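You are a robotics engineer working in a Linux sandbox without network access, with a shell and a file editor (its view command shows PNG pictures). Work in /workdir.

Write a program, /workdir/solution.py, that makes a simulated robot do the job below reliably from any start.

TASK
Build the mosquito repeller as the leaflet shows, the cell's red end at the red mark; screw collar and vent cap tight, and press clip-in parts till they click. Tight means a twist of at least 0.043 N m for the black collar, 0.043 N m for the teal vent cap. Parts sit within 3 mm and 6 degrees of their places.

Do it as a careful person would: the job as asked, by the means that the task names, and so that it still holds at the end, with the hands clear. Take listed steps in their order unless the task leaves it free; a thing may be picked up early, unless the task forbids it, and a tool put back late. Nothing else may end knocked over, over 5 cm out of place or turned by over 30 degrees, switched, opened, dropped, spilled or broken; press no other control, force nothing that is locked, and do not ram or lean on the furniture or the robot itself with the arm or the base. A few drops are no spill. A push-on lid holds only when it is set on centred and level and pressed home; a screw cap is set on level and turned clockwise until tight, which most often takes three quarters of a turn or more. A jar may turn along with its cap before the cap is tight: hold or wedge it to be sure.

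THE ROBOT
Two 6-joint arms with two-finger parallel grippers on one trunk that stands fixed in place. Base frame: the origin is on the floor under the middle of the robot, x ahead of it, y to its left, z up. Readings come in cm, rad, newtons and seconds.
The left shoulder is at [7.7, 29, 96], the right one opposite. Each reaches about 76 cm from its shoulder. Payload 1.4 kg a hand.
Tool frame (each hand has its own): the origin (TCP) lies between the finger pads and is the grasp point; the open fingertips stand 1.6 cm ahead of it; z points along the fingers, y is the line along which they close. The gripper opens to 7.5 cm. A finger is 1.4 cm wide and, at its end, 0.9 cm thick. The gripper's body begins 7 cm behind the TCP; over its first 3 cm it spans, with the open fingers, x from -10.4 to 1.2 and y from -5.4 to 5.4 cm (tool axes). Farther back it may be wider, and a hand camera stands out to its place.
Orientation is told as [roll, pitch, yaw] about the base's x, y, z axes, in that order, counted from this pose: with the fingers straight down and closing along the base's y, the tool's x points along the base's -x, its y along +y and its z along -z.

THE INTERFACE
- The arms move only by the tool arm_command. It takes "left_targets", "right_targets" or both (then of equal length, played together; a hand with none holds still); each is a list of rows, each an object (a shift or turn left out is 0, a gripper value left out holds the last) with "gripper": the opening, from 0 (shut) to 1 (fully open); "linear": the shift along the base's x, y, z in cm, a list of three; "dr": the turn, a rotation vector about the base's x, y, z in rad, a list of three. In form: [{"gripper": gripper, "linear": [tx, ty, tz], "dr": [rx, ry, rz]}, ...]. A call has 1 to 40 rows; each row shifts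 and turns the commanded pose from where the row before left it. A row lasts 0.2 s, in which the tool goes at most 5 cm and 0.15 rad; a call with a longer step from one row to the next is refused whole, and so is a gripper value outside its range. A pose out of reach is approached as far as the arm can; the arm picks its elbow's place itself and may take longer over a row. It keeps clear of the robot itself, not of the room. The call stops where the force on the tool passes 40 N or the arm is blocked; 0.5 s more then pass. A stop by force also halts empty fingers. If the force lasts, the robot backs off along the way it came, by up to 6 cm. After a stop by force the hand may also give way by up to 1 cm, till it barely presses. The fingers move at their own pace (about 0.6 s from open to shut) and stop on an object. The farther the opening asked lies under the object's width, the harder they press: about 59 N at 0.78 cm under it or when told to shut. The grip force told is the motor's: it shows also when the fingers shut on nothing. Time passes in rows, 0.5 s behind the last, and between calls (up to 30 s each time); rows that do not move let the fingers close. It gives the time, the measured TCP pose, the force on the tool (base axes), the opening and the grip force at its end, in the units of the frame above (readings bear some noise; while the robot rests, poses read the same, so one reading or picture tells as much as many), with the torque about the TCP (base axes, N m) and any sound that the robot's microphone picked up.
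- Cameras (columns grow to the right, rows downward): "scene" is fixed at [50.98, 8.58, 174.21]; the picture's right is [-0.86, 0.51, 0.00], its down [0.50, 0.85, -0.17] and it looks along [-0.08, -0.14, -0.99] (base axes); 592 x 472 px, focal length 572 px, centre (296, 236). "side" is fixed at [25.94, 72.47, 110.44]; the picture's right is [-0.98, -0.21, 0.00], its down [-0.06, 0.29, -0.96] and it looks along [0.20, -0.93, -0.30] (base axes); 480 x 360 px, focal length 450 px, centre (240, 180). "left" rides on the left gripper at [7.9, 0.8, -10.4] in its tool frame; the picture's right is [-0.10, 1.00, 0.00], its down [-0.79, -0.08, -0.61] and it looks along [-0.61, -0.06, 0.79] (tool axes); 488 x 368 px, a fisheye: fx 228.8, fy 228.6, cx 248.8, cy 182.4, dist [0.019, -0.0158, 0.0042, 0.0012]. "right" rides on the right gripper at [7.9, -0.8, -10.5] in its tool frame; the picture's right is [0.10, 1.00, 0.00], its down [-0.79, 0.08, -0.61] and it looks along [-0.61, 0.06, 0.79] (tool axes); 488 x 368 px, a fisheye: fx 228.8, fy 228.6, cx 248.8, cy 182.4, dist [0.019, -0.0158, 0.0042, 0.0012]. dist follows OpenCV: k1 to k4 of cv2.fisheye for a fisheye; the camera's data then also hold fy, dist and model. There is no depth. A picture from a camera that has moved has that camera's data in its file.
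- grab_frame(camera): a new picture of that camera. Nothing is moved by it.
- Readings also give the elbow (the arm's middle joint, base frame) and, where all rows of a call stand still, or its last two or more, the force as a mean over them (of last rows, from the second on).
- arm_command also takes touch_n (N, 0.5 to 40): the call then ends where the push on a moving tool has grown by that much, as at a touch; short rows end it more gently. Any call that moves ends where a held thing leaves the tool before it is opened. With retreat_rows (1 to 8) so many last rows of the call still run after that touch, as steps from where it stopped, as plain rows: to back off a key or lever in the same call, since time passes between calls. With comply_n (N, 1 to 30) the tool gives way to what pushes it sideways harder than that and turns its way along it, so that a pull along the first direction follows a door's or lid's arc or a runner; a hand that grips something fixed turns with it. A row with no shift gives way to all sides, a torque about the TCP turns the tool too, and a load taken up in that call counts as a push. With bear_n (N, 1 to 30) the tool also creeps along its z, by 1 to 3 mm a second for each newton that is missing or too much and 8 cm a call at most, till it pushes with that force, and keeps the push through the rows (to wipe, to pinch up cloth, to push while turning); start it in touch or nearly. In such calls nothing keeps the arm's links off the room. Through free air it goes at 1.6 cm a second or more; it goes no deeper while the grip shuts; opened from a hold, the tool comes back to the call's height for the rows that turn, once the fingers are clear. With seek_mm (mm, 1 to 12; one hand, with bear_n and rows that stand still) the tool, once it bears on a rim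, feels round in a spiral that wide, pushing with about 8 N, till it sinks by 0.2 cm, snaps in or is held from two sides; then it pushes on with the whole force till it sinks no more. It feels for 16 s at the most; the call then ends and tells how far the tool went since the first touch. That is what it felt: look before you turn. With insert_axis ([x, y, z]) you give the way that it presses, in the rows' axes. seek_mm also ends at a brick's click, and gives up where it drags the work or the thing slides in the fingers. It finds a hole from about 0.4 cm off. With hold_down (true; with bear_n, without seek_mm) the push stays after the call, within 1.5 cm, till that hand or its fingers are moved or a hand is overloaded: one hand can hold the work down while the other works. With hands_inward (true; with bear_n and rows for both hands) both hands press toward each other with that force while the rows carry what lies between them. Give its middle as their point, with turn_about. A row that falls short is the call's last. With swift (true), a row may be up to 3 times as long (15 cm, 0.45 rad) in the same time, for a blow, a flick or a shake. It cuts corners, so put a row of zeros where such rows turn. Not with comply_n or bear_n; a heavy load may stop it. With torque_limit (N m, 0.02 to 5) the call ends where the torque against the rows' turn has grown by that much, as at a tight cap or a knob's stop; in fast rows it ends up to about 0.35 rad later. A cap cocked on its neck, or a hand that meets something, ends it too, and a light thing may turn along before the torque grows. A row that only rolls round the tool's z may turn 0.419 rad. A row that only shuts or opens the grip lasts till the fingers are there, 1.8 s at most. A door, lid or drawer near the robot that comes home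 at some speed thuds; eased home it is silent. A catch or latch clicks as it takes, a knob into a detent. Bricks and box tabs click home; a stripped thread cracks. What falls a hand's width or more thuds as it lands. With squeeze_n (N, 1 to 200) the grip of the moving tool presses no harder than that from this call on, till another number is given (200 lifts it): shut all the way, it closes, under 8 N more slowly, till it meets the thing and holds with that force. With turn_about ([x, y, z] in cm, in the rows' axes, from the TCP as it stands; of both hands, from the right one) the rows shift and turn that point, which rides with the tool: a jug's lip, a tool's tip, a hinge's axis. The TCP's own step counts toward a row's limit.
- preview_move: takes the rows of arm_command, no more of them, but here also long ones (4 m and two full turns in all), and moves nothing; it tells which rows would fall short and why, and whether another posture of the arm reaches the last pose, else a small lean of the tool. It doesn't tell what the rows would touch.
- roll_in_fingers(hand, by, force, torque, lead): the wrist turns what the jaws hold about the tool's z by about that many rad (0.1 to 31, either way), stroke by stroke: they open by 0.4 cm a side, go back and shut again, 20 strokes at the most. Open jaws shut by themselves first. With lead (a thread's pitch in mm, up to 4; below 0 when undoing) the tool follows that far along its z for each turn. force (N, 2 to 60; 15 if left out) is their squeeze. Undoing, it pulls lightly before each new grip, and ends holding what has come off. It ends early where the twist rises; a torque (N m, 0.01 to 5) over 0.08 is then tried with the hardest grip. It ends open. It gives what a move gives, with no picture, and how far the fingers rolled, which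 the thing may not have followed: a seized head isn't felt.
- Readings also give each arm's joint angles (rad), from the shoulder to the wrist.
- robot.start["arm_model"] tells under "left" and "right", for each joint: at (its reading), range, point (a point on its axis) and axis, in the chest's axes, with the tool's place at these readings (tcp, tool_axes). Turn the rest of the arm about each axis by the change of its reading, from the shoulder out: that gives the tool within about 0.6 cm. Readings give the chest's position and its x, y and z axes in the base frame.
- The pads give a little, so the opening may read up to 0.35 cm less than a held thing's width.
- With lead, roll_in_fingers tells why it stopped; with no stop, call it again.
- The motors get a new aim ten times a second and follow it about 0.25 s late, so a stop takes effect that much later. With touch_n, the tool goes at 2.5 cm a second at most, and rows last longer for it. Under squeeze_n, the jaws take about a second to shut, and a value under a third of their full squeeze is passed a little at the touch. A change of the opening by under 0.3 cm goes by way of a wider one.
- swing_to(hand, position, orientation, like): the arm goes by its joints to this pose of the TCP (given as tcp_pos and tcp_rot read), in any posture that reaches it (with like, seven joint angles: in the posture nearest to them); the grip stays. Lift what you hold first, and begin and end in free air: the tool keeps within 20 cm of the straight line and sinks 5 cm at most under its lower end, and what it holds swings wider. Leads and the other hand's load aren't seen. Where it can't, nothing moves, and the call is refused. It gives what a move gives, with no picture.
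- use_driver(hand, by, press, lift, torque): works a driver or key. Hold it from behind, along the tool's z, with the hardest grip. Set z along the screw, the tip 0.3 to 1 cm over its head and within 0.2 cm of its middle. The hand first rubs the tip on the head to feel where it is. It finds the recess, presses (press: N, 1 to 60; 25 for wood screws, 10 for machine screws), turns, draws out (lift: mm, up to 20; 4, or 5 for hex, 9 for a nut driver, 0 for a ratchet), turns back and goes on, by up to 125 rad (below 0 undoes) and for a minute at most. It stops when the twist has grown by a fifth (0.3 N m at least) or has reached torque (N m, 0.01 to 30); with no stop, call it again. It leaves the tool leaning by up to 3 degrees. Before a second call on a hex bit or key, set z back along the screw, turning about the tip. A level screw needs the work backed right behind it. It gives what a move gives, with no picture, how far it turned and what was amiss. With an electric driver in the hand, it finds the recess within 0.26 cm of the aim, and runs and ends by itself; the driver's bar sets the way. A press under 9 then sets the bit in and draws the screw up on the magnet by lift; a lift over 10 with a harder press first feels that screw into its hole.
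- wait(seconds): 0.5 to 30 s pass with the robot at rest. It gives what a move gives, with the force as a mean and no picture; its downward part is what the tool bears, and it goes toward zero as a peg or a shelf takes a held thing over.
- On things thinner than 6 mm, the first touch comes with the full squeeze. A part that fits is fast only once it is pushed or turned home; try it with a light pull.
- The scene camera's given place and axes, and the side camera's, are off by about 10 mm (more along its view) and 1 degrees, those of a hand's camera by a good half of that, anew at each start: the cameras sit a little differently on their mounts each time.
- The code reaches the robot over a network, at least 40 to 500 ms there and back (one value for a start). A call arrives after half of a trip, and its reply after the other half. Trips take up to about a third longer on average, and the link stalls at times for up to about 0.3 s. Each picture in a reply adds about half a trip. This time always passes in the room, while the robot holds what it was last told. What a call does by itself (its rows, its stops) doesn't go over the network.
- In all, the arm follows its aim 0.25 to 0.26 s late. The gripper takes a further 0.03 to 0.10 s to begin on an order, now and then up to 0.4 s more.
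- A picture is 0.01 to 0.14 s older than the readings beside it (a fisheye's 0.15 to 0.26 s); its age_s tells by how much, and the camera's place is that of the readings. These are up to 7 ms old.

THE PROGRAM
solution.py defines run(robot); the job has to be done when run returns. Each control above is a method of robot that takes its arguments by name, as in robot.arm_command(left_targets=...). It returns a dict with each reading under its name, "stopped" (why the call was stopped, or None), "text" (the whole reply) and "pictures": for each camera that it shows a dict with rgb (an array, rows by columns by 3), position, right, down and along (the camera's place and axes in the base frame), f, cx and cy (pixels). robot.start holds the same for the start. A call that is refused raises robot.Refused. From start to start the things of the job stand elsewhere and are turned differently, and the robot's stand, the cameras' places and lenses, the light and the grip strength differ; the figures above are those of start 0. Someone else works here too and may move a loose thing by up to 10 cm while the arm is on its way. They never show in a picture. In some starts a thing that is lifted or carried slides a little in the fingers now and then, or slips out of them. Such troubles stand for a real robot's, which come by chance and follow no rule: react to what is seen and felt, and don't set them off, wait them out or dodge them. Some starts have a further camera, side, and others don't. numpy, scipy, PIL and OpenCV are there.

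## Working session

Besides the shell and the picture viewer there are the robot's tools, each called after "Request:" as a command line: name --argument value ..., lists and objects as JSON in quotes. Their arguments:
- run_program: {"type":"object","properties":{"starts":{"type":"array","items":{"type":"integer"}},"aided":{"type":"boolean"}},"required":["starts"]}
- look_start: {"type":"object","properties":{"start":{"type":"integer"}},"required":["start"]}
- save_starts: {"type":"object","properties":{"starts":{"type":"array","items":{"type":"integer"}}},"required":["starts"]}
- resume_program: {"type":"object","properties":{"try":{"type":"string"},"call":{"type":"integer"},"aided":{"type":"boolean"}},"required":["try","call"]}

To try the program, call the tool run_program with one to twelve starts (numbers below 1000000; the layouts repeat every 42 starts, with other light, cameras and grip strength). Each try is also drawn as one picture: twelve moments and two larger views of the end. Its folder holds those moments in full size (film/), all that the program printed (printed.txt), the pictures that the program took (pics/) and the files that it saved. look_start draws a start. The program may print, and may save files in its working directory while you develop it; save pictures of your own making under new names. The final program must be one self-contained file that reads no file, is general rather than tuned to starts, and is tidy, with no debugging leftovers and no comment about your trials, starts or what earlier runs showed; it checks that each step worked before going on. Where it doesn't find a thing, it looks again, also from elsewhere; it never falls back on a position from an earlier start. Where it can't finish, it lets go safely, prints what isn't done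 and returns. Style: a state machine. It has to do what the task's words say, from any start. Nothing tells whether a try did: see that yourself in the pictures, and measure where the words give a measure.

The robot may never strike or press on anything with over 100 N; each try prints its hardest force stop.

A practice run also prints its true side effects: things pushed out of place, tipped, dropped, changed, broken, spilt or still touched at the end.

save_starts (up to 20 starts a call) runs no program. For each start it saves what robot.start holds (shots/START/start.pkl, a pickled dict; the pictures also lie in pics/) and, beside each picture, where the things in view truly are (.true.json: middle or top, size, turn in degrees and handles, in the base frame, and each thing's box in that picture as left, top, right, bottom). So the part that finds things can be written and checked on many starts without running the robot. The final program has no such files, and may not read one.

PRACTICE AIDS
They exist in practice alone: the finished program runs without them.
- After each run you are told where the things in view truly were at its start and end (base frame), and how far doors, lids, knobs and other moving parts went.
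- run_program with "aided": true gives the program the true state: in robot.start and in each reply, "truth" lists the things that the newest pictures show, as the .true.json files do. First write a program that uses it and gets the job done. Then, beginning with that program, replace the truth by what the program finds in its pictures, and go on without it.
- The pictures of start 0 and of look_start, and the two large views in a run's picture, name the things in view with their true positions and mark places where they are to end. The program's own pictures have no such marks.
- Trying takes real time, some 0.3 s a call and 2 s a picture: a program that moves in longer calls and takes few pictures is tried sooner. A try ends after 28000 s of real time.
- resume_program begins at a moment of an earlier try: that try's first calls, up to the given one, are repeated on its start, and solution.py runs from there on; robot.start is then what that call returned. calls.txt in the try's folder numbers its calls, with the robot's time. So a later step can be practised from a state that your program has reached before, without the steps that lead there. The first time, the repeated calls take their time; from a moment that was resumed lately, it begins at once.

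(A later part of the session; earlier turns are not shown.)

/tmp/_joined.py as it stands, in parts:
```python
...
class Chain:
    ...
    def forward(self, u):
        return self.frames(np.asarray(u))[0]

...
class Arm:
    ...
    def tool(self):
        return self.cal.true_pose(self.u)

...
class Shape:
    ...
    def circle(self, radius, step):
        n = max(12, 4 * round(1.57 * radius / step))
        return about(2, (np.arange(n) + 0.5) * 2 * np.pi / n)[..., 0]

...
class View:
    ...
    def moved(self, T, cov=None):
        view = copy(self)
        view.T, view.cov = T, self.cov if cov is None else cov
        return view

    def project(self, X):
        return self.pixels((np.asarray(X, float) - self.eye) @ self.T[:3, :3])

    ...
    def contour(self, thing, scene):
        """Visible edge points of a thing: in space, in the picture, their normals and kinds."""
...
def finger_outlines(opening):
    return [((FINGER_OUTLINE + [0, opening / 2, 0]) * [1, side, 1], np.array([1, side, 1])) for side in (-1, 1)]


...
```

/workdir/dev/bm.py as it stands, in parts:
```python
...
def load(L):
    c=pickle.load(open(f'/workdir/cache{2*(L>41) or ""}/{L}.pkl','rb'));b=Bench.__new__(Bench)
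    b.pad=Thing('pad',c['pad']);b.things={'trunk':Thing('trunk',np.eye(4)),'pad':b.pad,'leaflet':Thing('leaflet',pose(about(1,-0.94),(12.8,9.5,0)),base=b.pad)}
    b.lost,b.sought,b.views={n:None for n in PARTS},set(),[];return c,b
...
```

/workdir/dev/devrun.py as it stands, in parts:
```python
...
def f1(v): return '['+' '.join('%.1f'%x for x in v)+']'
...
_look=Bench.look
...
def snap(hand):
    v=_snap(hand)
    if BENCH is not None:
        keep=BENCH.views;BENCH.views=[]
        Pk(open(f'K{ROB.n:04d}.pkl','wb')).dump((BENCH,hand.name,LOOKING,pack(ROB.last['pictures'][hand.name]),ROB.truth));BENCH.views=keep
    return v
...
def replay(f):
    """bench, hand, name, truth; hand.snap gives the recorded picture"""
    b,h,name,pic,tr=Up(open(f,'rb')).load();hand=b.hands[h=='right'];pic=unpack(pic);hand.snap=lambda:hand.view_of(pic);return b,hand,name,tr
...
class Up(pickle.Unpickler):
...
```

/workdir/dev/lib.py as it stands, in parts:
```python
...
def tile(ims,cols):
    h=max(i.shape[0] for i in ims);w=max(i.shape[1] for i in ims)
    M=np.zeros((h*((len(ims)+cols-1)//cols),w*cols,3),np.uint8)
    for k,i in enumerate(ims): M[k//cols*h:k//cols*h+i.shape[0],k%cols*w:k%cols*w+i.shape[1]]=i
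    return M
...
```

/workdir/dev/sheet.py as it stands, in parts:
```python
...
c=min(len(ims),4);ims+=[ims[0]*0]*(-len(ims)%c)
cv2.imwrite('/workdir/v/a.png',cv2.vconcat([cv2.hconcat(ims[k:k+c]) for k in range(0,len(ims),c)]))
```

View /workdir/runs/046_start916/film.png

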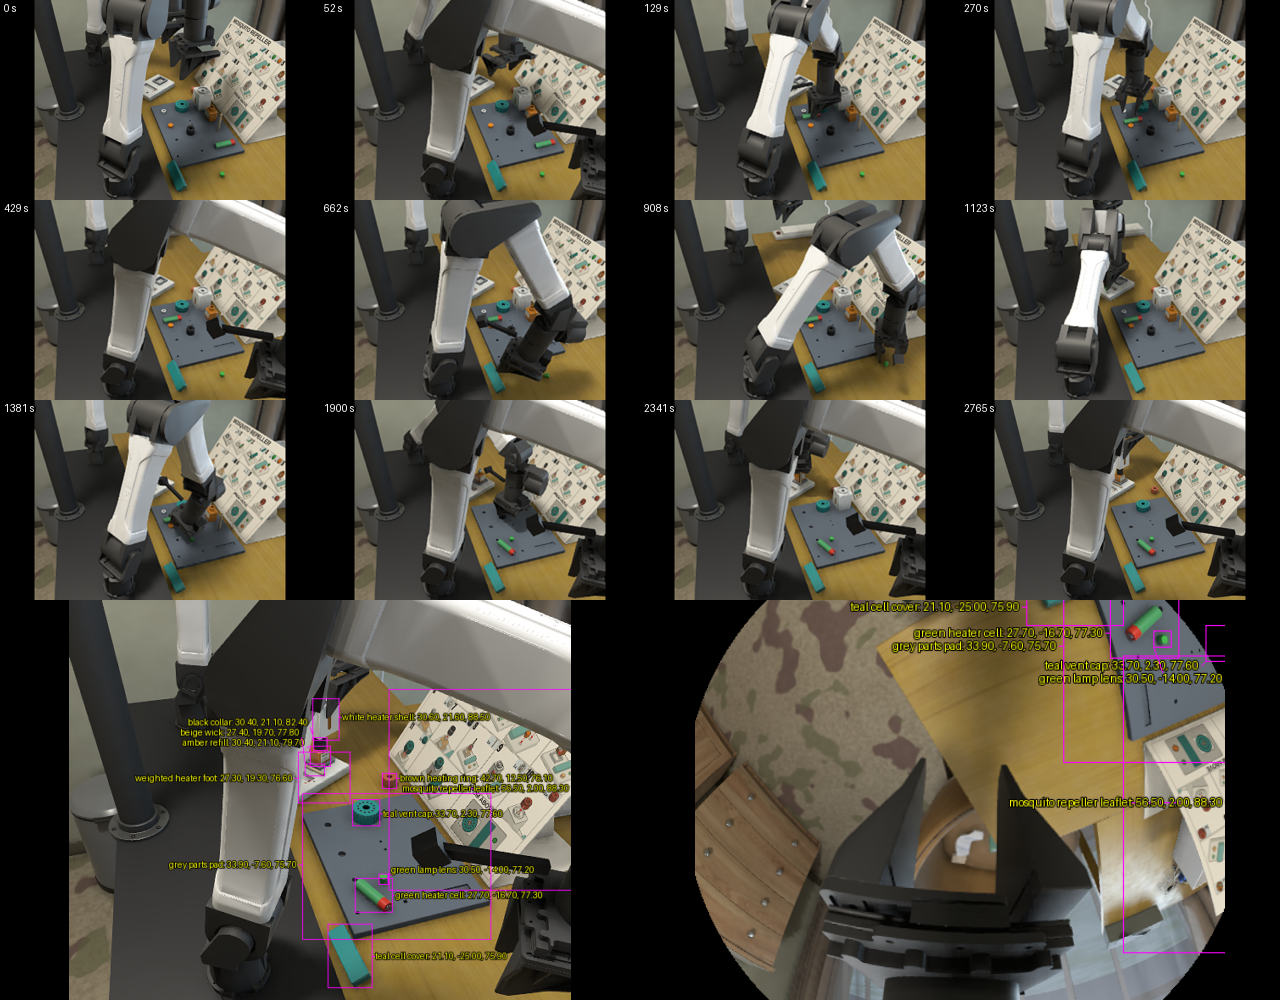

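```bash
cd /workdir && cat dev/rp.py; python3 dev/rp.py 046_start916 left 57-70 | cut -c1-260; python3 dev/rp.py 046_start916 left 84-89 | cut -c1-260; python3 dev/rp.py 046_start916 left 112-120 | cut -c1-260;  sed -n '66,69p' runs/046_start916/replies.txt | cut -c1-900; grep -n "left the tool" -r runs/04[3-6]*/log.txt | grep '!!' | cut -c1-140
```

```text
"""rp.py RUN hand a-b c-d : compact replies"""
import re,sys
run,h=sys.argv[1:3];rs=[range(int(a),int(b)+1) for a,b in (x.split('-') for x in sys.argv[3:])]
for l in open(f'/workdir/runs/{run}/replies.txt'):
    p=l.strip().split(' | ');n=int(p[0])
    if any(n in r for r in rs):
        print(n,p[1][:5],p[2][:70] if p[1] not in('swing_to','wait','grab_frame') and p[2]!='{}' else '',*[x.replace(h+'_','').strip()[:130] for x in p[3:] if x.startswith(h+'_') and not re.search('rot|grasp',x) or not re.match('left|right|clock|stopped: None',x)])
57 grab_  taken
58 arm_c  tcp_pos: [28.87, 44.17, 96.68] ft_force: [-0.5, -0.9, -1.3] ft_torque: [0.03, -0.03, -0.04] gripper_width: 7.49
59 arm_c  tcp_pos: [28.54, -0.34, 82.29] ft_force: [0.5, -0.1, 0.9] ft_torque: [0.01, 0.04, -0.05] gripper_width: 3.44
60 wait  tcp_pos: [28.54, -0.33, 82.29] ft_force: [0.4, -0.8, -0.2] mean force: [0.55, -0.19, 0.3] ft_torque: [0.05, 0.05, -0.01] gripper_width: 3.44
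61 grab_  taken
62 arm_c  tcp_pos: [27.54, -0.68, 80.18] ft_force: [-1.5, 2.0, 0.5] ft_torque: [0.02, -0.07, -0.01] gripper_width: 3.44
63 wait  tcp_pos: [27.55, -0.67, 80.18] ft_force: [-2.3, 2.8, 0.7] mean force: [-1.89, 2.12, 0.51] ft_torque: [0.02, -0.02, -0.01] gripper_width: 3.44
64 grab_  taken
65 arm_c  tcp_pos: [27.54, -0.74, 79.65] ft_force: [-1.5, 0.4, 0.7] ft_torque: [-0.04, 0.02, -0.03] gripper_width: 3.44
66 arm_c  tcp_pos: [27.52, -0.67, 79.66] ft_force: [-1.1, 1.1, 0.0] ft_torque: [-0.02, -0.07, -0.02] gripper_width: 3.44
67 arm_c {'squeeze_n': 40} tcp_pos: [27.58, -0.98, 80.2] ft_force: [-0.8, 0.0, 0.4] mean force: [-0.37, 0.45, 0.92] ft_torque: [-0.02, 0.02, -0.02] gripper_width: 0.0 stopped in row 1 (left hand): the held thing left the tool; the commanded pose is now the mea
68 swing  tcp_pos: [27.57, -0.99, 80.2] ft_force: [0.0, 0.4, 0.6] ft_torque: [-0.03, 0.03, 0.0] gripper_width: 0.0
69 arm_c  tcp_pos: [27.57, -0.99, 80.2] ft_force: [-0.1, -1.2, 0.3] mean force: [-0.18, -0.1, 0.17] ft_torque: [-0.02, 0.01, 0.01] gripper_width: 3.4
70 arm_c  tcp_pos: [27.65, -1.0, 82.19] ft_force: [0.2, -1.1, -1.4] ft_torque: [0.01, 0.0, 0.01] gripper_width: 3.4
84 wait  tcp_pos: [27.81, -2.72, 80.08] ft_force: [2.9, -2.2, 1.0] mean force: [1.37, -1.77, 0.61] ft_torque: [0.07, -0.01, 0.03] gripper_width: 4.2
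85 grab_  taken
86 arm_c  tcp_pos: [27.8, -2.81, 79.62] ft_force: [-1.7, 1.6, 0.3] ft_torque: [-0.03, -0.03, 0.02] gripper_width: 4.2
87 arm_c {'squeeze_n': 40} tcp_pos: [27.98, -3.23, 80.19] ft_force: [-0.9, 1.2, 0.1] mean force: [-0.24, 0.4, 0.65] ft_torque: [-0.01, -0.02, -0.02] gripper_width: 0.0 stopped in row 1 (left hand): the held thing left the tool; the commanded pose is now the me
88 swing  tcp_pos: [27.98, -3.23, 80.19] ft_force: [0.5, -0.6, -0.6] ft_torque: [0.03, -0.04, 0.0] gripper_width: 0.0
89 arm_c  tcp_pos: [27.98, -3.23, 80.2] ft_force: [-0.1, 0.3, -0.2] mean force: [0.23, -0.15, 0.12] ft_torque: [-0.01, 0.03, 0.0] gripper_width: 4.26
112 arm_c  tcp_pos: [26.4, -4.32, 79.53] ft_force: [-0.8, 1.6, 0.4] ft_torque: [-0.04, 0.02, -0.03] gripper_width: 4.15
113 arm_c  tcp_pos: [26.33, -4.14, 79.4] ft_force: [-0.8, 3.2, 0.0] ft_torque: [-0.03, 0.01, 0.01] gripper_width: 4.15
114 arm_c {'squeeze_n': 40} tcp_pos: [26.36, -4.14, 79.41] ft_force: [-0.6, 1.5, 0.6] mean force: [-1.12, 1.63, 0.13] ft_torque: [-0.02, 0.0, -0.02] gripper_width: 0.0
115 arm_c  tcp_pos: [26.35, -4.16, 79.41] ft_force: [0.7, 0.5, 0.2] mean force: [-0.34, 0.6, -0.24] ft_torque: [-0.02, -0.01, -0.05] gripper_width: 4.14
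116 arm_c  tcp_pos: [26.31, -4.05, 79.1] ft_force: [-2.3, 2.8, 1.6] ft_torque: [0.04, 0.01, 0.01] gripper_width: 4.14
117 arm_c  tcp_pos: [26.29, -4.01, 79.09] ft_force: [-2.2, 3.0, 0.1] ft_torque: [-0.06, 0.0, -0.05] gripper_width: 4.14
118 arm_c {'squeeze_n': 40} tcp_pos: [26.06, -4.15, 79.53] ft_force: [0.6, 0.1, 0.7] mean force: [-1.26, 1.36, 0.54] ft_torque: [0.0, 0.01, 0.03] gripper_width: 0.0 stopped in row 1 (left hand): the held thing left the tool; the commanded pose is now the measu
119 swing  tcp_pos: [26.06, -4.15, 79.53] ft_force: [0.5, 0.0, 0.1] ft_torque: [-0.01, -0.06, -0.01] gripper_width: 0.0
120 arm_c  tcp_pos: [26.04, -4.16, 79.53] ft_force: [0.8, -0.1, -0.5] mean force: [0.14, -0.22, -0.03] ft_torque: [-0.02, 0.03, -0.01] gripper_width: 4.15
66 | arm_command | {} | clock: 175.6 | left_tcp_pos: [27.52, -0.67, 79.66] | left_tcp_rot: [0.002, 0.069, 0.119] | left_ft_force: [-1.1, 1.1, 0.0] | left_ft_torque: [-0.02, -0.07, -0.02] | left_gripper_width: 3.44 | left_grasp_force: 0.1 | right_tcp_pos: [28.7, -43.88, 96.58] | right_tcp_rot: [0.0, -0.002, -0.551] | right_ft_force: [-0.9, 0.2, -1.8] | right_ft_torque: [0.06, -0.05, 0.03] | right_gripper_width: 4.19 | right_grasp_force: 0.0 | left joints allow a turn about the tool's z of: [3.142, -1.047]
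67 | arm_command | {'squeeze_n': 40} | clock: 177.6 | left_tcp_pos: [27.58, -0.98, 80.2] | left_tcp_rot: [-0.012, 0.07, 0.119] | left_ft_force: [-0.8, 0.0, 0.4] | left_mean force: [-0.37, 0.45, 0.92] | left_ft_torque: [-0.02, 0.02, -0.02] | left_gripper_width: 0.0 | left_grasp_force: 44.6 | right_tcp_pos: [28.72, -43.88, 96.57] | right_tcp_rot: [0.002, -0.003, -0.55] | right_ft_force: [1.2, 0.5, -0.4] | right_mean force: [-0.38, 0.04, -1.1] | right_ft_torque: [0.0, 0.02, 0.01] | right_gripper_width: 4.19 | right_grasp_force: 0.2 | left joints allow a turn about the tool's z of: [3.142, -1.047] | stopped in row 1 (left hand): the held thing left the tool; the commanded pose is now the measured one
68 | swing_to | {'hand': 'left', 'position': [27.58068395736891, -0.976848909425366, 80.19565964675776], 'like': [0.838, 0.691, 0.0, 1.639, 0.843, 1.506, 0.956], 'orientation': [-0.012429156068260207, 0.07019212233998728, 0.11877183879207395]} | clock: 178.7 | left_tcp_pos: [27.57, -0.99, 80.2] | left_tcp_rot: [-0.012, 0.072, 0.119] | left_ft_force: [0.0, 0.4, 0.6] | left_ft_torque: [-0.03, 0.03, 0.0] | left_gripper_width: 0.0 | left_grasp_force: 44.4 | right_tcp_pos: [28.73, -43.87, 96.57] | right_tcp_rot: [0.002, -0.003, -0.55] | right_ft_force: [-0.1, -0.2, -0.3] | right_ft_torque: [-0.01, 0.02, 0.02] | right_gripper_width: 4.19 | right_grasp_force: 0.1
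69 | arm_command | {} | clock: 179.9 | left_tcp_pos: [27.57, -0.99, 80.2] | left_tcp_rot: [-0.012, 0.072, 0.119] | left_ft_force: [-0.1, -1.2, 0.3] | left_mean force: [-0.18, -0.1, 0.17] | left_ft_torque: [-0.02, 0.01, 0.01] | left_gripper_width: 3.4 | left_grasp_force: 0.1 | right_tcp_pos: [28.73, -43.87, 96.57] | right_tcp_rot: [0.002, -0.003, -0.55] | right_ft_force: [-0.8, -0.3, -0.4] | right_mean force: [0.37, 0.0, 0.15] | right_ft_torque: [0.02, 0.0, -0.01] | right_gripper_width: 4.19 | right_grasp_force: 0.2 | left joints allow a turn about the tool's z of: [3.142, -1.047]
runs/043_start780/log.txt:29:   !! stopped in row 10 (left hand): the held thing left the tool
runs/046_start885/log.txt:73:   !! stopped in row 8 (left hand): the held thing left the tool
runs/046_start893/log.txt:21:   !! stopped in row 1 (left hand): the held thing left the tool
runs/046_start916/log.txt:5:   !! stopped in row 1 (left hand): the held thing left the tool
runs/046_start916/log.txt:9:   !! stopped in row 1 (left hand): the held thing left the tool
runs/046_start916/log.txt:14:   !! stopped in row 1 (left hand): the held thing left the tool
runs/046_start916/log.txt:18:   !! stopped in row 1 (left hand): the held thing left the tool
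runs/046_start916/log.txt:26:   !! stopped in row 1 (left hand): the held thing left the tool
```

```bash
cd /workdir && export OMP_NUM_THREADS=1; cat > dev/_t.py <<'EOF'
from devrun import *
import devrun as D
for run in sorted(glob.glob('/workdir/runs/046_*'))+sorted(glob.glob('/workdir/runs/045_*')):
    f=sorted(glob.glob(run+'/ck*.pkl'))
    job,st,n,tr=Up(open(f[6],'rb')).load();o=[]
    for h in job.bench.hands:
        s=1 if h.name=='left' else -1
        o+=[f1((h.mount[:3,3]-[7.9,.8*s,-10.45])*10),f1(h.cal.x[15:18]*10),f1(h.cal.x[:6]*1000),'|']
    print(run[-8:],n,*o)
EOF
cd dev; python3 _t.py; ls ../runs/046_start916/L00[5-9]* ../runs/046_start916/pics | head -30
```

```text
start884 77 [3.4 -4.4 -0.8] [-20.6 17.5 6.8] [25.8 13.5 -16.2 -19.4 -32.9 21.0] | [4.2 2.1 -11.1] [-10.4 14.7 -0.2] [-0.2 -30.2 10.9 -17.8 7.0 20.1] |
start885 80 [-0.3 -4.6 -2.8] [1.9 -31.2 -1.9] [-10.3 -21.9 -3.4 14.0 56.9 -54.6] | [1.5 -2.6 -3.0] [4.4 -23.3 -0.0] [-9.0 -14.9 7.1 10.5 9.7 -2.3] |
start887 74 [3.5 -2.3 -2.6] [-7.9 0.4 2.4] [4.9 -11.8 -3.5 17.2 23.9 -40.1] | [-2.6 -2.0 5.7] [-8.6 9.1 -0.5] [3.3 -29.5 11.3 -8.2 -27.5 35.3] |
start891 74 [2.8 0.3 -6.5] [-19.9 3.8 4.0] [8.3 -6.4 -19.9 -21.8 0.1 -19.6] | [2.6 -3.0 -5.2] [-15.4 8.3 0.1] [-7.8 -24.0 9.3 -31.3 16.3 80.7] |
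start893 69 [-2.0 9.6 -8.7] [-27.9 -0.6 5.8] [6.0 -9.3 -3.8 -25.5 32.1 -24.1] | [-6.5 1.7 -1.8] [-34.5 7.3 -0.8] [-6.9 -13.0 -9.9 -46.5 -8.1 -13.2] |
start896 75 [3.9 -0.1 -3.4] [21.3 -13.3 -1.6] [-4.8 -1.8 -11.1 56.7 4.9 -24.8] | [7.1 2.1 3.1] [11.5 -15.0 -0.7] [-2.6 -18.5 6.2 -2.8 0.7 -7.3] |
start901 57 [-0.2 -0.1 -2.5] [-5.1 -9.9 5.0] [17.3 17.1 -5.1 41.8 -11.7 29.5] | [-6.0 1.4 -0.6] [-24.1 -16.0 -0.4] [-3.2 -15.5 -15.1 -46.4 2.7 -30.8] |
start905 61 [-7.0 4.8 -1.5] [-6.2 17.9 4.8] [10.5 4.7 -7.1 35.0 -4.1 17.5] | [2.7 1.3 -8.3] [12.3 15.5 -1.2] [-4.0 -10.8 6.3 79.7 -11.1 -44.8] |
start908 81 [2.6 -4.1 1.2] [-4.5 -5.3 -0.6] [0.4 -15.9 5.4 16.8 12.3 28.3] | [5.8 -2.8 -6.0] [-1.7 -5.4 -0.2] [-2.4 -23.5 8.1 22.3 -7.2 -42.4] |
start916 68 [1.8 -8.9 -6.8] [-11.1 -10.2 0.6] [-17.3 18.7 -29.3 -38.7 48.0 -115.9] | [-6.3 1.8 2.2] [9.1 -2.8 -0.3] [-9.7 -25.0 6.0 28.8 -4.8 0.9] |
start919 85 [0.4 -3.4 4.8] [20.5 1.9 -0.3] [16.5 -18.6 1.9 48.4 -11.5 -29.1] | [3.5 1.0 1.6] [29.1 6.2 -2.4] [15.8 -19.3 -0.6 72.4 -51.8 10.6] |
start922 80 [0.2 2.1 -3.4] [-16.4 -4.9 0.8] [5.9 0.2 -21.0 -3.7 7.0 21.1] | [11.1 4.9 -10.4] [-12.1 -7.0 -0.6] [-10.0 -16.0 6.1 -16.7 28.9 -19.4] |
start846 68 [-2.3 -3.6 0.2] [-12.8 -4.1 1.9] [10.6 3.6 -13.9 5.1 4.6 33.5] | [-6.6 4.4 9.0] [-15.7 -5.0 -2.8] [-4.5 -14.3 -15.5 -10.6 8.7 9.5] |
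start847 74 [-2.5 2.9 1.4] [-28.1 7.0 1.7] [4.7 1.1 -20.0 -13.4 6.5 24.2] | [6.9 4.9 -5.7] [-10.4 6.2 -0.5] [-2.8 -39.5 17.7 20.7 -3.2 6.5] |
start848 70 [3.8 4.6 0.3] [0.6 1.3 1.9] [1.5 -3.4 -15.4 17.7 14.5 -130.0] | [5.0 -0.0 1.0] [16.5 8.4 -2.2] [-2.9 -18.7 2.2 66.5 -13.1 17.6] |
start855 80 [-3.8 -1.0 1.2] [11.1 4.3 5.5] [-2.2 -12.4 4.3 -8.0 15.9 -22.1] | [1.1 -0.0 5.4] [22.7 9.4 -2.9] [8.4 16.6 -21.4 84.7 -44.5 75.6] |
start858 72 [4.5 -3.1 -9.9] [-9.6 6.5 5.5] [16.4 3.6 -14.2 28.4 -12.5 31.7] | [-0.4 -1.1 -2.1] [-14.9 6.5 0.4] [12.1 -27.4 10.5 -36.4 -39.6 5.6] |
start864 74 [-4.4 1.9 7.3] [4.9 -4.5 1.4] [5.0 -16.8 -8.3 18.4 -14.1 -65.8] | [0.9 -5.2 2.5] [-11.7 -4.3 0.8] [-7.5 -11.7 1.0 -46.1 4.6 -6.8] |
start865 81 [-5.9 -2.1 9.8] [14.1 -0.8 3.2] [-6.2 1.1 -2.7 53.4 -0.8 -1.5] | [4.7 -3.8 -2.9] [6.9 -3.3 0.3] [14.9 -5.8 2.2 23.7 -36.6 46.6] |
start867 83 [-2.3 -0.5 4.3] [-12.2 3.2 1.8] [-9.1 -2.9 -8.1 -4.4 51.9 2.7] | [10.3 -0.9 0.2] [-20.1 6.8 -0.8] [-8.7 -11.7 -13.8 -27.6 14.8 30.5] |
start869 78 [-4.8 5.6 1.1] [-6.0 -6.6 0.9] [-6.7 -10.5 4.0 12.7 36.9 11.0] | [0.3 5.2 -0.8] [-1.3 -4.1 -1.2] [-2.9 -10.8 -2.0 37.7 -9.8 -31.0] |
start872 79 [-1.2 -3.3 2.8] [-8.5 -3.4 1.8] [2.2 6.3 -1.1 52.4 2.2 6.0] | [-3.5 -0.6 -3.0] [-37.3 -1.1 2.1] [-0.4 -5.4 -3.2 -68.4 -15.9 25.1] |
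start875 72 [3.3 4.4 -4.1] [-9.3 -34.2 1.4] [0.1 6.8 -30.0 41.7 35.9 57.7] | [-7.5 -0.5 8.0] [-5.0 -31.6 1.5] [-13.1 -19.6 8.4 5.1 23.4 69.8] |
start877 84 [-3.0 -0.2 5.3] [20.8 -17.6 -1.7] [14.8 -14.8 -0.7 51.7 -10.3 -22.5] | [2.6 -1.5 4.1] [28.1 -14.5 -1.5] [15.0 -13.4 -4.0 74.0 -43.8 23.4] |
../runs/046_start916/L0061_cell.png
../runs/046_start916/L0064_cell.png
../runs/046_start916/L0082_cell.png
../runs/046_start916/L0085_cell.png

../runs/046_start916/pics:
000_left.json
000_left.png
000_right.json
000_right.png
000_scene.json
000_scene.png
000_side.json
000_side.png
005_right.json
005_right.png
009_right.json
009_right.png
013_right.json
013_right.png
017_right.json
017_right.png
023_left.json
023_left.png
027_left.json
027_left.png
031_left.json
031_left.png
035_left.json
035_left.png
```

```bash
cd /workdir && export OMP_NUM_THREADS=1; cat > dev/_t.py <<'EOF'
from devrun import *
import devrun as D
run='/workdir/runs/046_start916'
ims=[]
for n in (61,64):
    b,hand,name,tr=replay(f'{run}/K{n:04d}.pkl');v=_l=D._look(b,hand,name)
    im=(255*np.clip(v.image/np.percentile(v.image,99),0,1)**.7).astype(np.uint8);im=cv2.resize(im,None,fx=2,fy=2,interpolation=cv2.INTER_CUBIC)
    for t in b.scene:
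        if t.name in('trunk','leaflet'): continue
        for p in v.project(v.contour(t,b.scene)[0]): cv2.circle(im,tuple(np.round((p+.25)*2*16).astype(int)),12,(255,0,255),-1,cv2.LINE_AA,4)
    own=v.moved(hand.mount)
    for o,_ in finger_outlines(hand.width): cv2.polylines(im,[np.rint((own.project(o)+.25)*2).astype(np.int32)],False,(255,255,0),1)
    ims.append(im[100:600,150:850]);print(np.round(hand.tool[:3,3],2),np.round(hand.chain.forward(hand.u)[:3,3],2),b.things['cell'].middle,tr['cell']['centre'],b.pad.middle,tr['pad']['centre'])
cv2.imwrite('/workdir/v/a.png',np.hstack(ims)[...,::-1])
EOF
cd dev; python3 _t.py
```

```text
[29.02 -1.52 81.37] [28.54 -0.33 82.29] [27.92 -1.92 77.29] [27.8, -1.4, 77.3] [34.  -8.  75.7] [33.8, -7.5, 75.7]
[28.04 -1.91 79.23] [27.54 -0.67 80.18] [27.93 -1.93 77.29] [27.8, -1.4, 77.3] [34.  -8.  75.7] [33.8, -7.5, 75.7]
```

View /workdir/v/a.png

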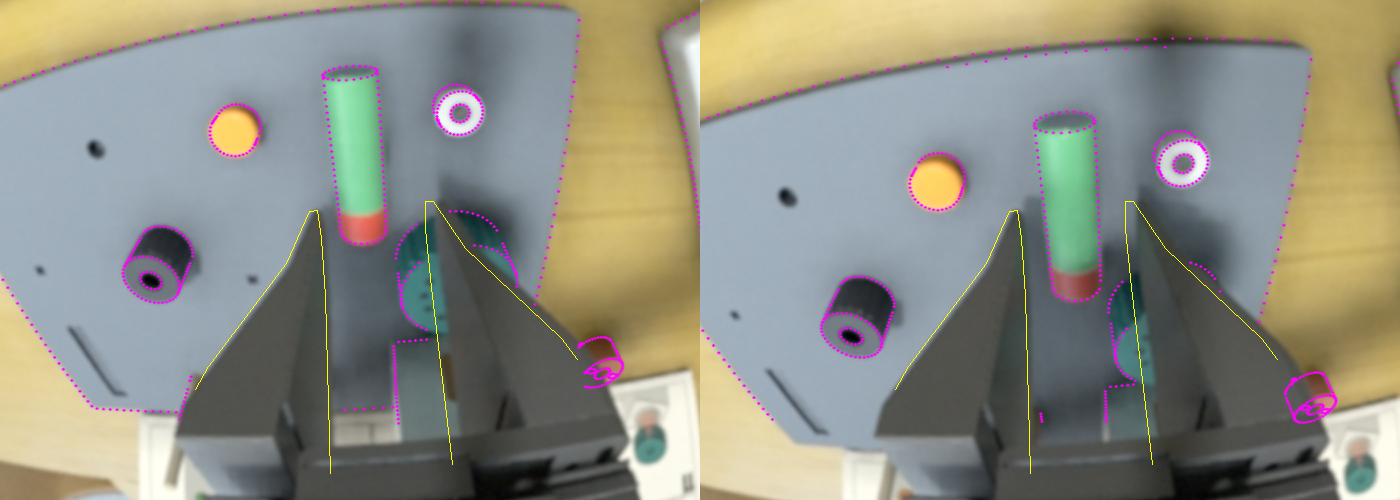

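```bash
cd /workdir && export OMP_NUM_THREADS=1; cat src/d_vision.py | sed -n 1,175p; cat > dev/_t.py <<'EOF'
from devrun import *
import devrun as D
ims=[]
def pic(run,n):
    j=json.load(open(f'{run}/pics/{n}.json'));j['rgb']=cv2.imread(f'{run}/pics/{n}.png')[...,::-1].copy();return j
for run,k in (('916',0),('916',1),('893',0),('922',1)):
    run='/workdir/runs/046_start'+run
    job,st,n,tr=Up(open(run+'/ck0000.pkl','rb')).load();hand=job.bench.hands[k]
    p=pic(run,'000_'+hand.name);im=p['rgb'];im=cv2.resize(im,None,fx=2,fy=2,interpolation=cv2.INTER_CUBIC)
    b,h,name,tr=replay(sorted(glob.glob(run+'/K*'))[0 if k else 4]);own=h.snap().moved(hand.mount)
    for o,_ in finger_outlines(hand.width): cv2.polylines(im,[np.rint((own.project(o)+.25)*2).astype(np.int32)],False,(255,255,0),1)
    ims.append(im[240:580,200:800])
cv2.imwrite('/workdir/v/a.png',tile(ims,2)[...,::-1])
EOF
cd dev; python3 _t.py
```

```text
# ---------------------------------------------------------------- fitting shapes to pictures

# For each colour: the mean of (log red/green, log blue/green, log brightness), taken relative
# to the pad, and the lower triangle of the root of its covariance.
COLOURS = np.array([
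    (0.245, -0.582, 0.018, 0.030, -0.073, 0.062, -0.001, 0.020, 0.266),
    (-0.003, 0.003, -0.036, 0.016, -0.001, 0.015, 0.017, 0.035, 0.181),
    (0.078, -0.112, 0.295, 0.024, -0.023, 0.029, -0.040, 0.166, 0.288),
    (0.071, -0.110, -0.850, 0.059, -0.106, 0.063, 0.004, 0.130, 0.280),
    (-0.612, -0.092, -0.045, 0.130, -0.007, 0.027, 0.061, -0.013, 0.319),
    (-0.445, -0.407, -0.071, 0.070, 0.034, 0.029, -0.014, -0.029, 0.241),
    (-0.589, -0.744, -0.109, 0.138, 0.019, 0.077, -0.065, 0.119, 0.292),
    (0.879, -0.182, -0.171, 0.144, -0.031, 0.041, -0.020, 0.006, 0.244),
    (0.460, -0.720, -0.250, 0.070, -0.170, 0.117, 0.066, 0.010, 0.361),
    (0.522, -0.227, -0.188, 0.079, -0.054, 0.044, 0.135, -0.024, 0.353),
    (0.133, -0.218, -0.064, 0.028, -0.032, 0.031, 0.116, 0.007, 0.284)], np.float32)

VIVID = (TEAL, GREEN, LIME, RED, AMBER, BROWN)
FOUND, SURE = 0.4, 0.75     # ratings of a fit


class Thing:
    """A shape with a pose and its covariance. A fitted part rides on its base; a level one rests flat."""

    snug = False        # it sits in its hollow in the pad

    def __init__(self, name, T, cov=None, base=None, shape=None, level=False):
        self.name, self.local, self.cov, self.base = name, T, cov, base
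        self.shape, self.level = shape or SHAPES[name], level
        self.rating = self.lead = 0.0       # how well it fits the pictures, and by how much better than in another attitude

    @property
    def T(self):
        return self.local if self.base is None else self.base.T @ self.local

    @T.setter
    def T(self, T):
        self.local, self.base = T, None

    @property
    def middle(self):
        return apply(self.T, self.shape.middle)


class View:
    """A picture, with the camera's pose and the pixels that the hand itself covers."""

    def __init__(self, picture, T=None, cov=None):
        self.image = cv2.GaussianBlur(picture["rgb"].astype(np.float32), (0, 0), 0.6)
        self.focal = np.array([picture["f"], picture.get("fy", picture["f"])])
        self.centre = np.array([picture["cx"], picture["cy"]]) - 0.5
        self.dist = picture["dist"] if picture.get("model") == "fisheye" else None
        u, _, v = np.linalg.svd(np.array([picture["right"], picture["down"], picture["along"]]).T)
        self.T, self.cov = pose(u @ v, picture["position"]) if T is None else T, cov
        self.free = np.pad(np.ones(np.array(self.image.shape[:2]) - 8, np.uint8), 4)
        if self.dist is not None:
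            self.free *= cv2.circle(np.zeros_like(self.free), self.centre.astype(int), 238, 1, -1)
        self.white, self.beside_pad, self.sensitivity, self.maps = np.ones(3), 0, None, {}

    @property
    def eye(self):
        return self.T[:3, 3]

    def moved(self, T, cov=None):
        view = copy(self)
        view.T, view.cov = T, self.cov if cov is None else cov
        return view

    def project(self, X):
        return self.pixels((np.asarray(X, float) - self.eye) @ self.T[:3, :3])

    def pixels(self, X):
        if self.dist is None:
            return self.centre + self.focal * X[..., :2] / np.maximum(X[..., 2:], 1e-3)
        r = np.hypot(X[..., 0], X[..., 1]) + 1e-9
        angle = np.arctan2(r, X[..., 2])
        s, k = np.minimum(angle * angle, 2.5), self.dist
        angle *= 1 + s * (k[0] + s * (k[1] + s * (k[2] + s * k[3])))
        return self.centre + self.focal * X[..., :2] * (angle / r)[..., None]

    def sample(self, uv, image=None):
        image = self.image if image is None else image
        flat = np.zeros((-(-uv.size // 1024) * 512 + 512, 2), np.float32)
        flat[:uv.size // 2] = uv.reshape(-1, 2)
        values = cv2.remap(image, flat.reshape(-1, 512, 2), None, cv2.INTER_LINEAR)
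        return values.reshape(len(flat), -1)[:uv.size // 2].reshape(uv.shape[:-1] + image.shape[2:])

    def shows(self, uv):
        return self.free[self.cells(uv)] > 0

    def cells(self, uv):
        return tuple(np.clip(uv[..., k] + 0.5, 0, self.free.shape[1 - k] - 1).astype(np.intp) for k in (1, 0))

    def edginess(self, uv, tangent):
        """From -0.3 to 0.7: how clearly an edge runs through these pixels in these directions."""
        if "edges" not in self.maps:
            dx, dy = (cv2.Sobel(self.image, -1, k, 1 - k) / 8 for k in (1, 0))
            channels = []
            for angle in np.arange(6) * np.pi / 6:
                across, along = (((dy * np.cos(a) - dx * np.sin(a)) ** 2).mean(2) for a in np.float32([angle, angle + QUARTER]))
                strength = cv2.dilate(across / (across + 3 * along + 9), np.ones((2, 2)), anchor=(0, 0))
                channels.append((255 * cv2.GaussianBlur(strength, (0, 0), 1.0)).astype(np.uint8))
            self.maps["edges"] = np.array(channels)
        channel = np.rint(np.arctan2(tangent[..., 1], tangent[..., 0]) * 6 / np.pi).astype(int) % 6
        at = self.cells(uv - 0.5)
        return (self.maps["edges"][(channel, *at)] / 255 - 0.3) * self.free[at]

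    def likeness(self, uv, colours):
        """From -0.4 to 0.6: how much more these pixels look like their colours than like any other.

        Beside the pad, what has the pad's colour is white in the shade.
        """
        if "colours" not in self.maps:
            r, g, b = np.log(self.image * np.float32(75 / self.white) + 12).transpose(2, 0, 1) - np.float32(np.log(87))
            odds = []
            for m0, m1, m2, l00, l10, l11, l20, l21, l22 in COLOURS:
                u = (r - g - m0) / l00
                v = (b - g - m1 - l10 * u) / l11
                w = ((r + g + b) / 3 - m2 - l20 * u - l21 * v) / l22
                odds.append((1 + (u * u + v * v + w * w) / 4) ** -3.5 / (l00 * l11 * l22))
            rest = odds[WOOD] + odds[SLATE] + 0.05 * sum(odds[TEAL:BEIGE]) + 0.01 * odds[WHITE] + 0.03
            odds[WHITE] += 20 * odds[SLATE] * self.beside_pad * (r + g + b > -0.3)
            self.maps["colours"] = np.array([(255 * p / (p + rest)).astype(np.uint8) for p in odds])
        at = self.cells(uv)
        return (self.maps["colours"][(colours, *at)] / 255 - 0.4) * self.free[at]

    def without(self, things, border=1):
        """The same view with these things blanked out."""
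        view = copy(self)
        view.free = self.free.copy()
        for thing in things:
            X = apply(thing.T, np.vstack([thing.shape.edges[:, :3], thing.shape.corners]))
            X = X[unit(X - self.eye) @ self.T[:3, 2] > 0.2]
            if len(X) > 2:
                hull = cv2.convexHull(np.rint(self.project(X)).astype(np.int32))
                cv2.polylines(cv2.fillConvexPoly(view.free, hull, 0), [hull], True, 0, border)
        return view

    def unhidden(self, X, others):
        clear, rays = np.ones(len(X), bool), unit(X - self.eye)
        for other in others:
            to = other.middle - self.eye
            near = np.flatnonzero(clear & ((rays @ to) ** 2 > to @ to - other.shape.radius ** 2))
            if len(near):
                back = inverse(other.T)
                clear[near] = ~other.shape.hides(apply(back, X[near]), apply(back, self.eye))
        return clear

    def contour(self, thing, scene):
        """Visible edge points of a thing: in space, in the picture, their normals and kinds."""
        T = thing.T
        eye = apply(inverse(T), self.eye)
        points, along, side, kind, rim, keep = thing.shape.outline(eye)
        X = apply(T, points)
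        uv = self.project(X + 0.01 * np.stack([0 * X, along @ T[:3, :3].T, side @ T[:3, :3].T]))
        keep &= self.shows(uv[0])
        keep[keep] = ~thing.shape.hides((points + 0.04 * side * rim[:, None])[keep], eye)
        keep[keep] = self.unhidden(X[keep], [o for o in scene if o.name != thing.name])
        outer = keep & rim & (kind <= SIDE)
        outer[outer] = ~thing.shape.hides(2 * (points + 0.1 * side)[outer] - eye, eye)
        normal = unit(uv[1] - uv[0])[:, ::-1] * [1, -1]
        normal *= np.sign((normal * (uv[2] - uv[0])).sum(1))[:, None]
        return X[keep], uv[0, keep], normal[keep], np.where(outer, OUTLINE, kind)[keep]

    def find_edges(self, uv, normal, kind, reach, colour):
        """How far along each normal the picture's edge lies (px), and how distinct it is.

        The outline of a brightly coloured thing can't be an edge that has the same colour beyond it.
        """
        s = np.arange(-reach - 0.5, reach + 0.6, 0.5)
        line = uv[:, None] + s[:, None] * normal[:, None]
        tangent = normal[:, None, ::-1] * [1, -1]
        colours = self.sample(np.stack([line - tangent, line, line + tangent])).mean(0)
```

View /workdir/v/a.png

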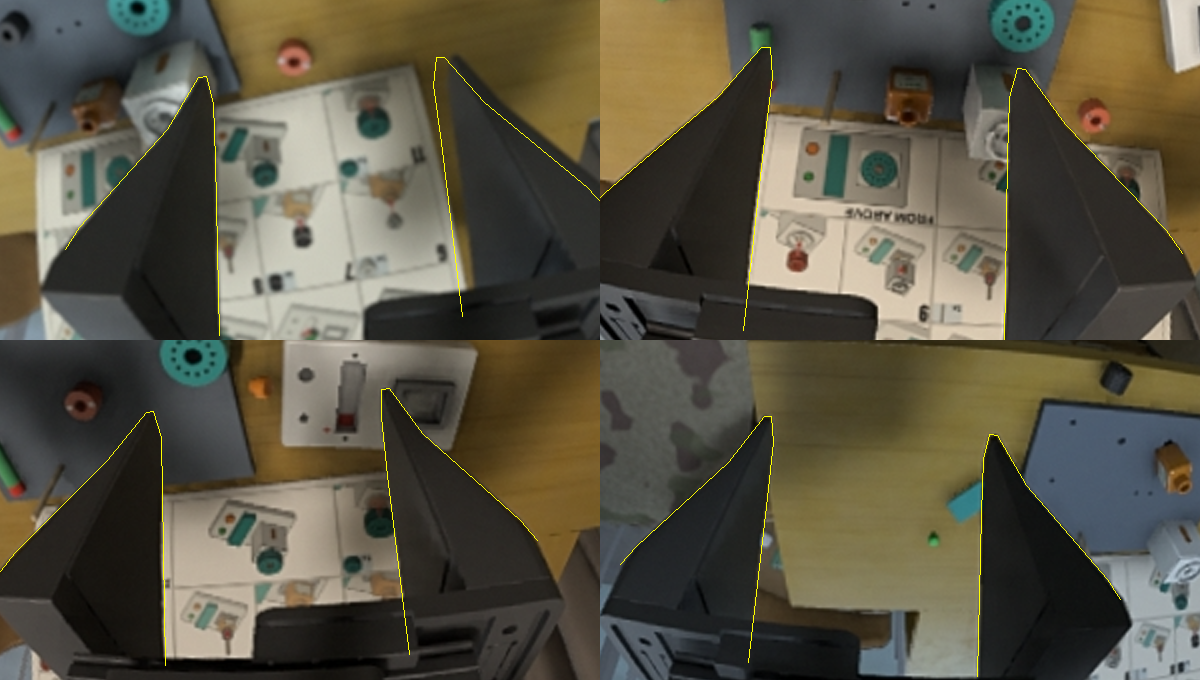

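```bash
cd /workdir && sed -n 175,262p src/d_vision.py; grep -n "def lever" -A8 src/a_geometry.py; grep -n "def nudged" -A8 src/a_geometry.py;  grep -n "def gap" -A6 src/a_geometry.py; grep -n "def line" -A12 src/c_shapes.py; cat runs/046_start916/pics/000_left.json | tr -d ' \n' | cut -c1-600; cat dev/fing.py | head -50
```

```text
        colours = self.sample(np.stack([line - tangent, line, line + tangent])).mean(0)
        change = colours[:, 2:] - colours[:, :-2]
        light = change.mean(2)
        g = np.sqrt(light ** 2 + 1.5 * ((change - light[..., None]) ** 2).sum(2))
        signed = np.maximum([light, -light, 0.7 * (change[..., 0] - change[..., 2])], 0)
        g, s = np.choose(kind[:, None], [g, g, g, g, *signed, g]), s[1:-1]
        peak = (g[:, 1:-1] >= g[:, :-2]) & (g[:, 1:-1] > g[:, 2:])
        if colour in VIVID:
            beyond = self.likeness(line[:, 2:-2] + 2.5 * normal[:, None], colour)
            peak = peak * (1 - 1.5 * np.maximum(beyond, 0) * (kind == OUTLINE)[:, None])
        j = (peak * np.sqrt(g[:, 1:-1]) * np.exp(-0.5 * (s[1:-1] / (0.6 * reach)) ** 2)).argmax(1)
        i = np.arange(len(g))
        a, b, c = g[i, j], g[i, j + 1], g[i, j + 2]
        offset = s[j + 1] + 0.5 * np.clip(0.5 * (a - c) / np.minimum(a - 2 * b + c, -1e-6), -1, 1)
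        return offset, peak[i, j] * b * b / (b * b + 16)

    def slope(self, X, normal):
        """Pixels along each normal for each cm that X moves."""
        uv = self.project(X + 0.01 * np.vstack([np.zeros(3), np.eye(3)])[:, None])
        return ((uv[1:] - uv[0]) * normal).sum(2).T / 0.01

    def skin(self, thing, scene, masked=True):
        """Visible skin points of a thing: pixels, colours and the area of each (px)."""
        skin, eye = thing.shape.skin, apply(inverse(thing.T), self.eye)
        to = eye - skin[:, :3]
        facing = (skin[:, 3:6] * unit(to)).sum(1)
        X = apply(thing.T, skin[:, :3])
        uv = self.project(X)
        keep = (facing > 0.15) & (skin[:, 7] != UNKNOWN) & (self.shows(uv) | (not masked))
        keep[keep] = ~thing.shape.hides(skin[keep, :3] + 0.04 * skin[keep, 3:6], eye)
        keep[keep] = self.unhidden(X[keep], [o for o in scene if o.name != thing.name])
        area = skin[:, 6] * facing * self.focal.prod() / (to * to).sum(1)
        return uv[keep], skin[keep, 7].astype(int), area[keep]


def best_nudge(view, things, scene, centre, cov):
    """The motion of some things about a centre, as likely as cov tells, that best lays their edges on the picture's."""
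    contours = [view.contour(thing, scene) for thing in things]
    colours = [np.where(kind == OUTLINE, thing.shape.colour, UNKNOWN) for thing, (*_, kind) in zip(things, contours)]
    X, uv, normal, _, colours = (np.concatenate(column) for column in (*zip(*contours), colours))
    X, uv, normal, colours = (column[::1 + len(X) // 250] for column in (X, uv, normal, colours))
    vivid = np.isin(colours, VIVID)
    slopes, root = np.stack([view.slope(X, axis) for axis in np.eye(2)], 1), np.linalg.cholesky(cov)
    J = np.concatenate([slopes, cross((X - centre)[:, None], slopes)], 2) @ root
    rng, best = np.random.default_rng(0), np.zeros((1, 6))
    for scale in (1.4, 0.6, 0.25):
        tries = np.vstack([best, best[rng.integers(len(best), size=700)] + scale * rng.normal(size=(700, 6))])
        at = uv + np.moveaxis(J @ tries.T, 2, 0)
        inside, outside = (view.likeness(at[:, vivid] + d * normal[vivid], colours[vivid]) for d in (-2, 2))
        score = view.edginess(at, normal[:, ::-1] * [1, -1]).sum(1) + 0.6 * (inside - outside).sum(1)
        best = tries[np.argsort(0.1 * (tries ** 2).sum(1) - score)[:20]]
    return root @ best[0]


def adjust(views, things, free, scene, reaches, starts=()):
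    """Moves the free views and things until the things' edges lie on those in the pictures.

    Their covariances serve as priors and are updated. Returns, for each thing, how many
    of its edge points were matched and how many were in view.
    """
    slots = {id(m): np.arange(6) + 6 * k for k, m in enumerate(free)}
    priors = [(m.T, np.linalg.inv(m.cov)) for m in free]
    for m, T in zip(free, starts):
        m.T = T
    for reach in reaches:
        H, b = np.zeros((6 * len(free),) * 2), np.zeros(6 * len(free))
        for m, (T, information) in zip(free, priors):
            H[np.ix_(*[slots[id(m)]] * 2)], b[slots[id(m)]] = information, information @ gap(T, m.T)
        matches = {thing.name: np.zeros(2) for thing in things}
        for view, thing in product(views, things):
            X, uv, normal, kind = view.contour(thing, scene)
            if len(X) < 3:
                continue
            offset, weight = view.find_edges(uv, normal, kind, reach, thing.shape.colour)
            matches[thing.name] += (weight * np.exp(-offset ** 2)).sum(), len(X)
            movers = [(m, sign) for m, sign in ((thing.base or thing, 1), (view, -1)) if id(m) in slots]
            if movers:
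                slope = view.slope(X, normal)
                J = np.hstack([sign * np.c_[slope, cross(X - m.T[:3, 3], slope)] for m, sign in movers])
                weight /= (1 + (offset / (0.25 * reach)) ** 2) * (0.25 * reach) ** 2
                at = np.concatenate([slots[id(m)] for m, _ in movers])
                H[np.ix_(at, at)] += J.T @ (J * weight[:, None])
                b[at] += J.T @ (weight * offset)
        cov = np.linalg.inv(H) if free else None
        for m in free:
            m.T, m.cov = nudged(m.T, cov[slots[id(m)]] @ b), cov[np.ix_(*[slots[id(m)]] * 2)]
    return matches
109:def lever(offset):
110-    """Turns a nudge about one point into the same motion about a point offset from it."""
111-    L = np.eye(6)
112-    L[:3, 3:] = cross(np.eye(3), np.asarray(offset, float)).T
113-    return L
114-
115-
116-def spread(*sigmas):
117-    return np.diag(np.square(sigmas).astype(float))
83:def nudged(T, d):
84-    """T shifted by d[:3] and turned about its own origin by d[3:]."""
85-    return pose(rotation(d[3:]) @ T[:3, :3], T[:3, 3] + d[:3])
86-
87-
88-def gap(A, B):
89-    """The nudge that takes B to A."""
90-    return np.r_[A[:3, 3] - B[:3, 3], rotation_vector(A[:3, :3] @ B[:3, :3].T)]
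91-
88:def gap(A, B):
89-    """The nudge that takes B to A."""
90-    return np.r_[A[:3, 3] - B[:3, 3], rotation_vector(A[:3, :3] @ B[:3, :3].T)]
91-
92-
93-def turn_onto(a, b):
94-    """The shortest rotation that takes direction a to direction b."""
30:    def line(self, a, b, *rest):
31-        self.edge(a + np.outer(self.spaced(norm(b - a), self.step), b - a), unit(b - a), *rest)
32-
33-    def cover(self, points, normals, area, colour):
34-        colour = self.colour if colour is None else colour
35-        rest = [[area / len(points), colour]] * len(points)
36-        self.skin = np.vstack([self.skin, np.hstack([points, np.broadcast_to(normals, points.shape), rest])])
37-
38-    def solid(self, normals, offsets, hull):
39-        self.solids.append((normals, offsets))
40-        self.hulls.append(hull)
41-        self.corners = np.vstack(self.hulls)
42-        self.middle = (self.corners.min(0) + self.corners.max(0)) / 2
{"position":[21.37,17.06,110.82],"right":[0.1072,0.9942,0.0061],"down":[0.7832,-0.0882,0.6156],"along":[0.6126,-0.0612,-0.7881],"f":228.8,"cx":248.8,"cy":182.4,"fy":228.6,"dist":[0.019,-0.0158,0.0042,0.0012],"model":"fisheye","age_s":0.172}
from loc import *
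from kin import rpy
import pickle,json
np.set_printoptions(precision=2,suppress=True,linewidth=190)
def tool_cam(p,st,h):
    v=View(p);return inv(pose(rpy(st[h+'_tcp_rot']),st[h+'_tcp_pos']))@v.told
S=[pickle.load(open(f'/workdir/shots/{i}/start.pkl','rb')) for i in range(48)]
MOUNT={}
for h in('left','right'):
    A=np.array([tool_cam(s['pictures'][h],s,h) for s in S]);m=A.mean(0);u,_,v=np.linalg.svd(m[:3,:3]);MOUNT[h]=pose(u@v,m[:3,3])
    if __name__=='__main__': print(h,m.round(4).tolist(),A[:,:3,3].std(0))
FP=dict(xf=.65,xg=.8,zt=1.6,t0=.25,t1=.65,z1=-.6,t2=1.6,z2=-4.5,t3=1.75,z3=-5.7,xb0=-.55,i0=0.,xb1=-1.5,zb1=.2,i1=0.,xb2=-6.,zb2=-4.,i2=.2,rx=.3,rz=-7.3)
def pts(P,w):
    g=type('G',(),P);xf=lambda z:g.xf+(g.xg-g.xf)*(1.6-z)/7
    chain=np.array([(g.xb2,g.i2,g.zb2),(g.xb1,g.i1,g.zb1),(g.xb0,g.i0,g.zt),(g.xf,g.i0,g.zt),(g.xf,g.t0,g.zt),(xf(g.z1),g.t1,g.z1),(xf(g.z2),g.t2,g.z2),(xf(g.z3),g.t3,g.z3),(xf(g.z3)-2,g.t3,g.z3)])
    X=[];T=[]
    for sg in(1,-1):
        C=(chain+[0,w/2,0])*[1,sg,1]
        for a,b,n in zip(C[:-1],C[1:],(22,8,5,3,14,22,8,0)):
            if not n: continue
            u=(np.arange(n)+.8)/(n+.6);X.append(a+u[:,None]*(b-a));T.append(np.tile(unit(b-a)*sg,(n,1)))
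    return np.vstack(X),np.vstack(T)
def meas(v,P,reach):
    X,T=pts(P,v.w);uv=v.project(X);t=unit(v.project(X+.01*T)-uv);n=np.c_[t[:,1],-t[:,0]]
    if n[45,0]<0: n=-n
    s,g,C=response(v,uv,n,np.full(len(X),DARK),reach);d,w=pick(s,g,reach)
    w=w*(uv[:,1]<262+0*d)
    return X,uv,n,d,w
if __name__=='__main__':
    groups=[]
    for s in S:
        for h in MOUNT:
            v=View(s['pictures'][h]);v.w=s[h+'_gripper_width'];v.h=h;groups.append([v])
    for run in('007_start4','007_start6'):
        G=[]
        for p in load(run)[2:5]: v=View(p);v.w=p['state']['left_gripper_width'];v.h='left';G.append(v)
        groups.append(G)
    for run in('006_start7','006_start49'):
        W=load(run)
        for h,r in(('left',W[2:12:2]),('right',W[24:34:2])):
            G=[]
            for p in r: v=View(p);v.w=p['state'][h+'_gripper_width'];v.h=h;G.append(v)
            groups.append(G)
    P=dict(FP);free=list(P);rng=np.random.default_rng(0)
    for G in groups:
        best=(-1,)
        for tr in range(25):
            T=nudge(MOUNT[G[0].h],np.r_[rng.normal(size=3)*.4,0,0,0]);v=G[0];v.T=T
            for reach in(10,7,4,3):
                X,uv,n,d,w=meas(v,P,reach);Gd=grad(v,X,n);J=-Gd;sc=(w*np.exp(-.5*d*d)).sum();w=w/(1+(d/(.25*reach))**2)
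```

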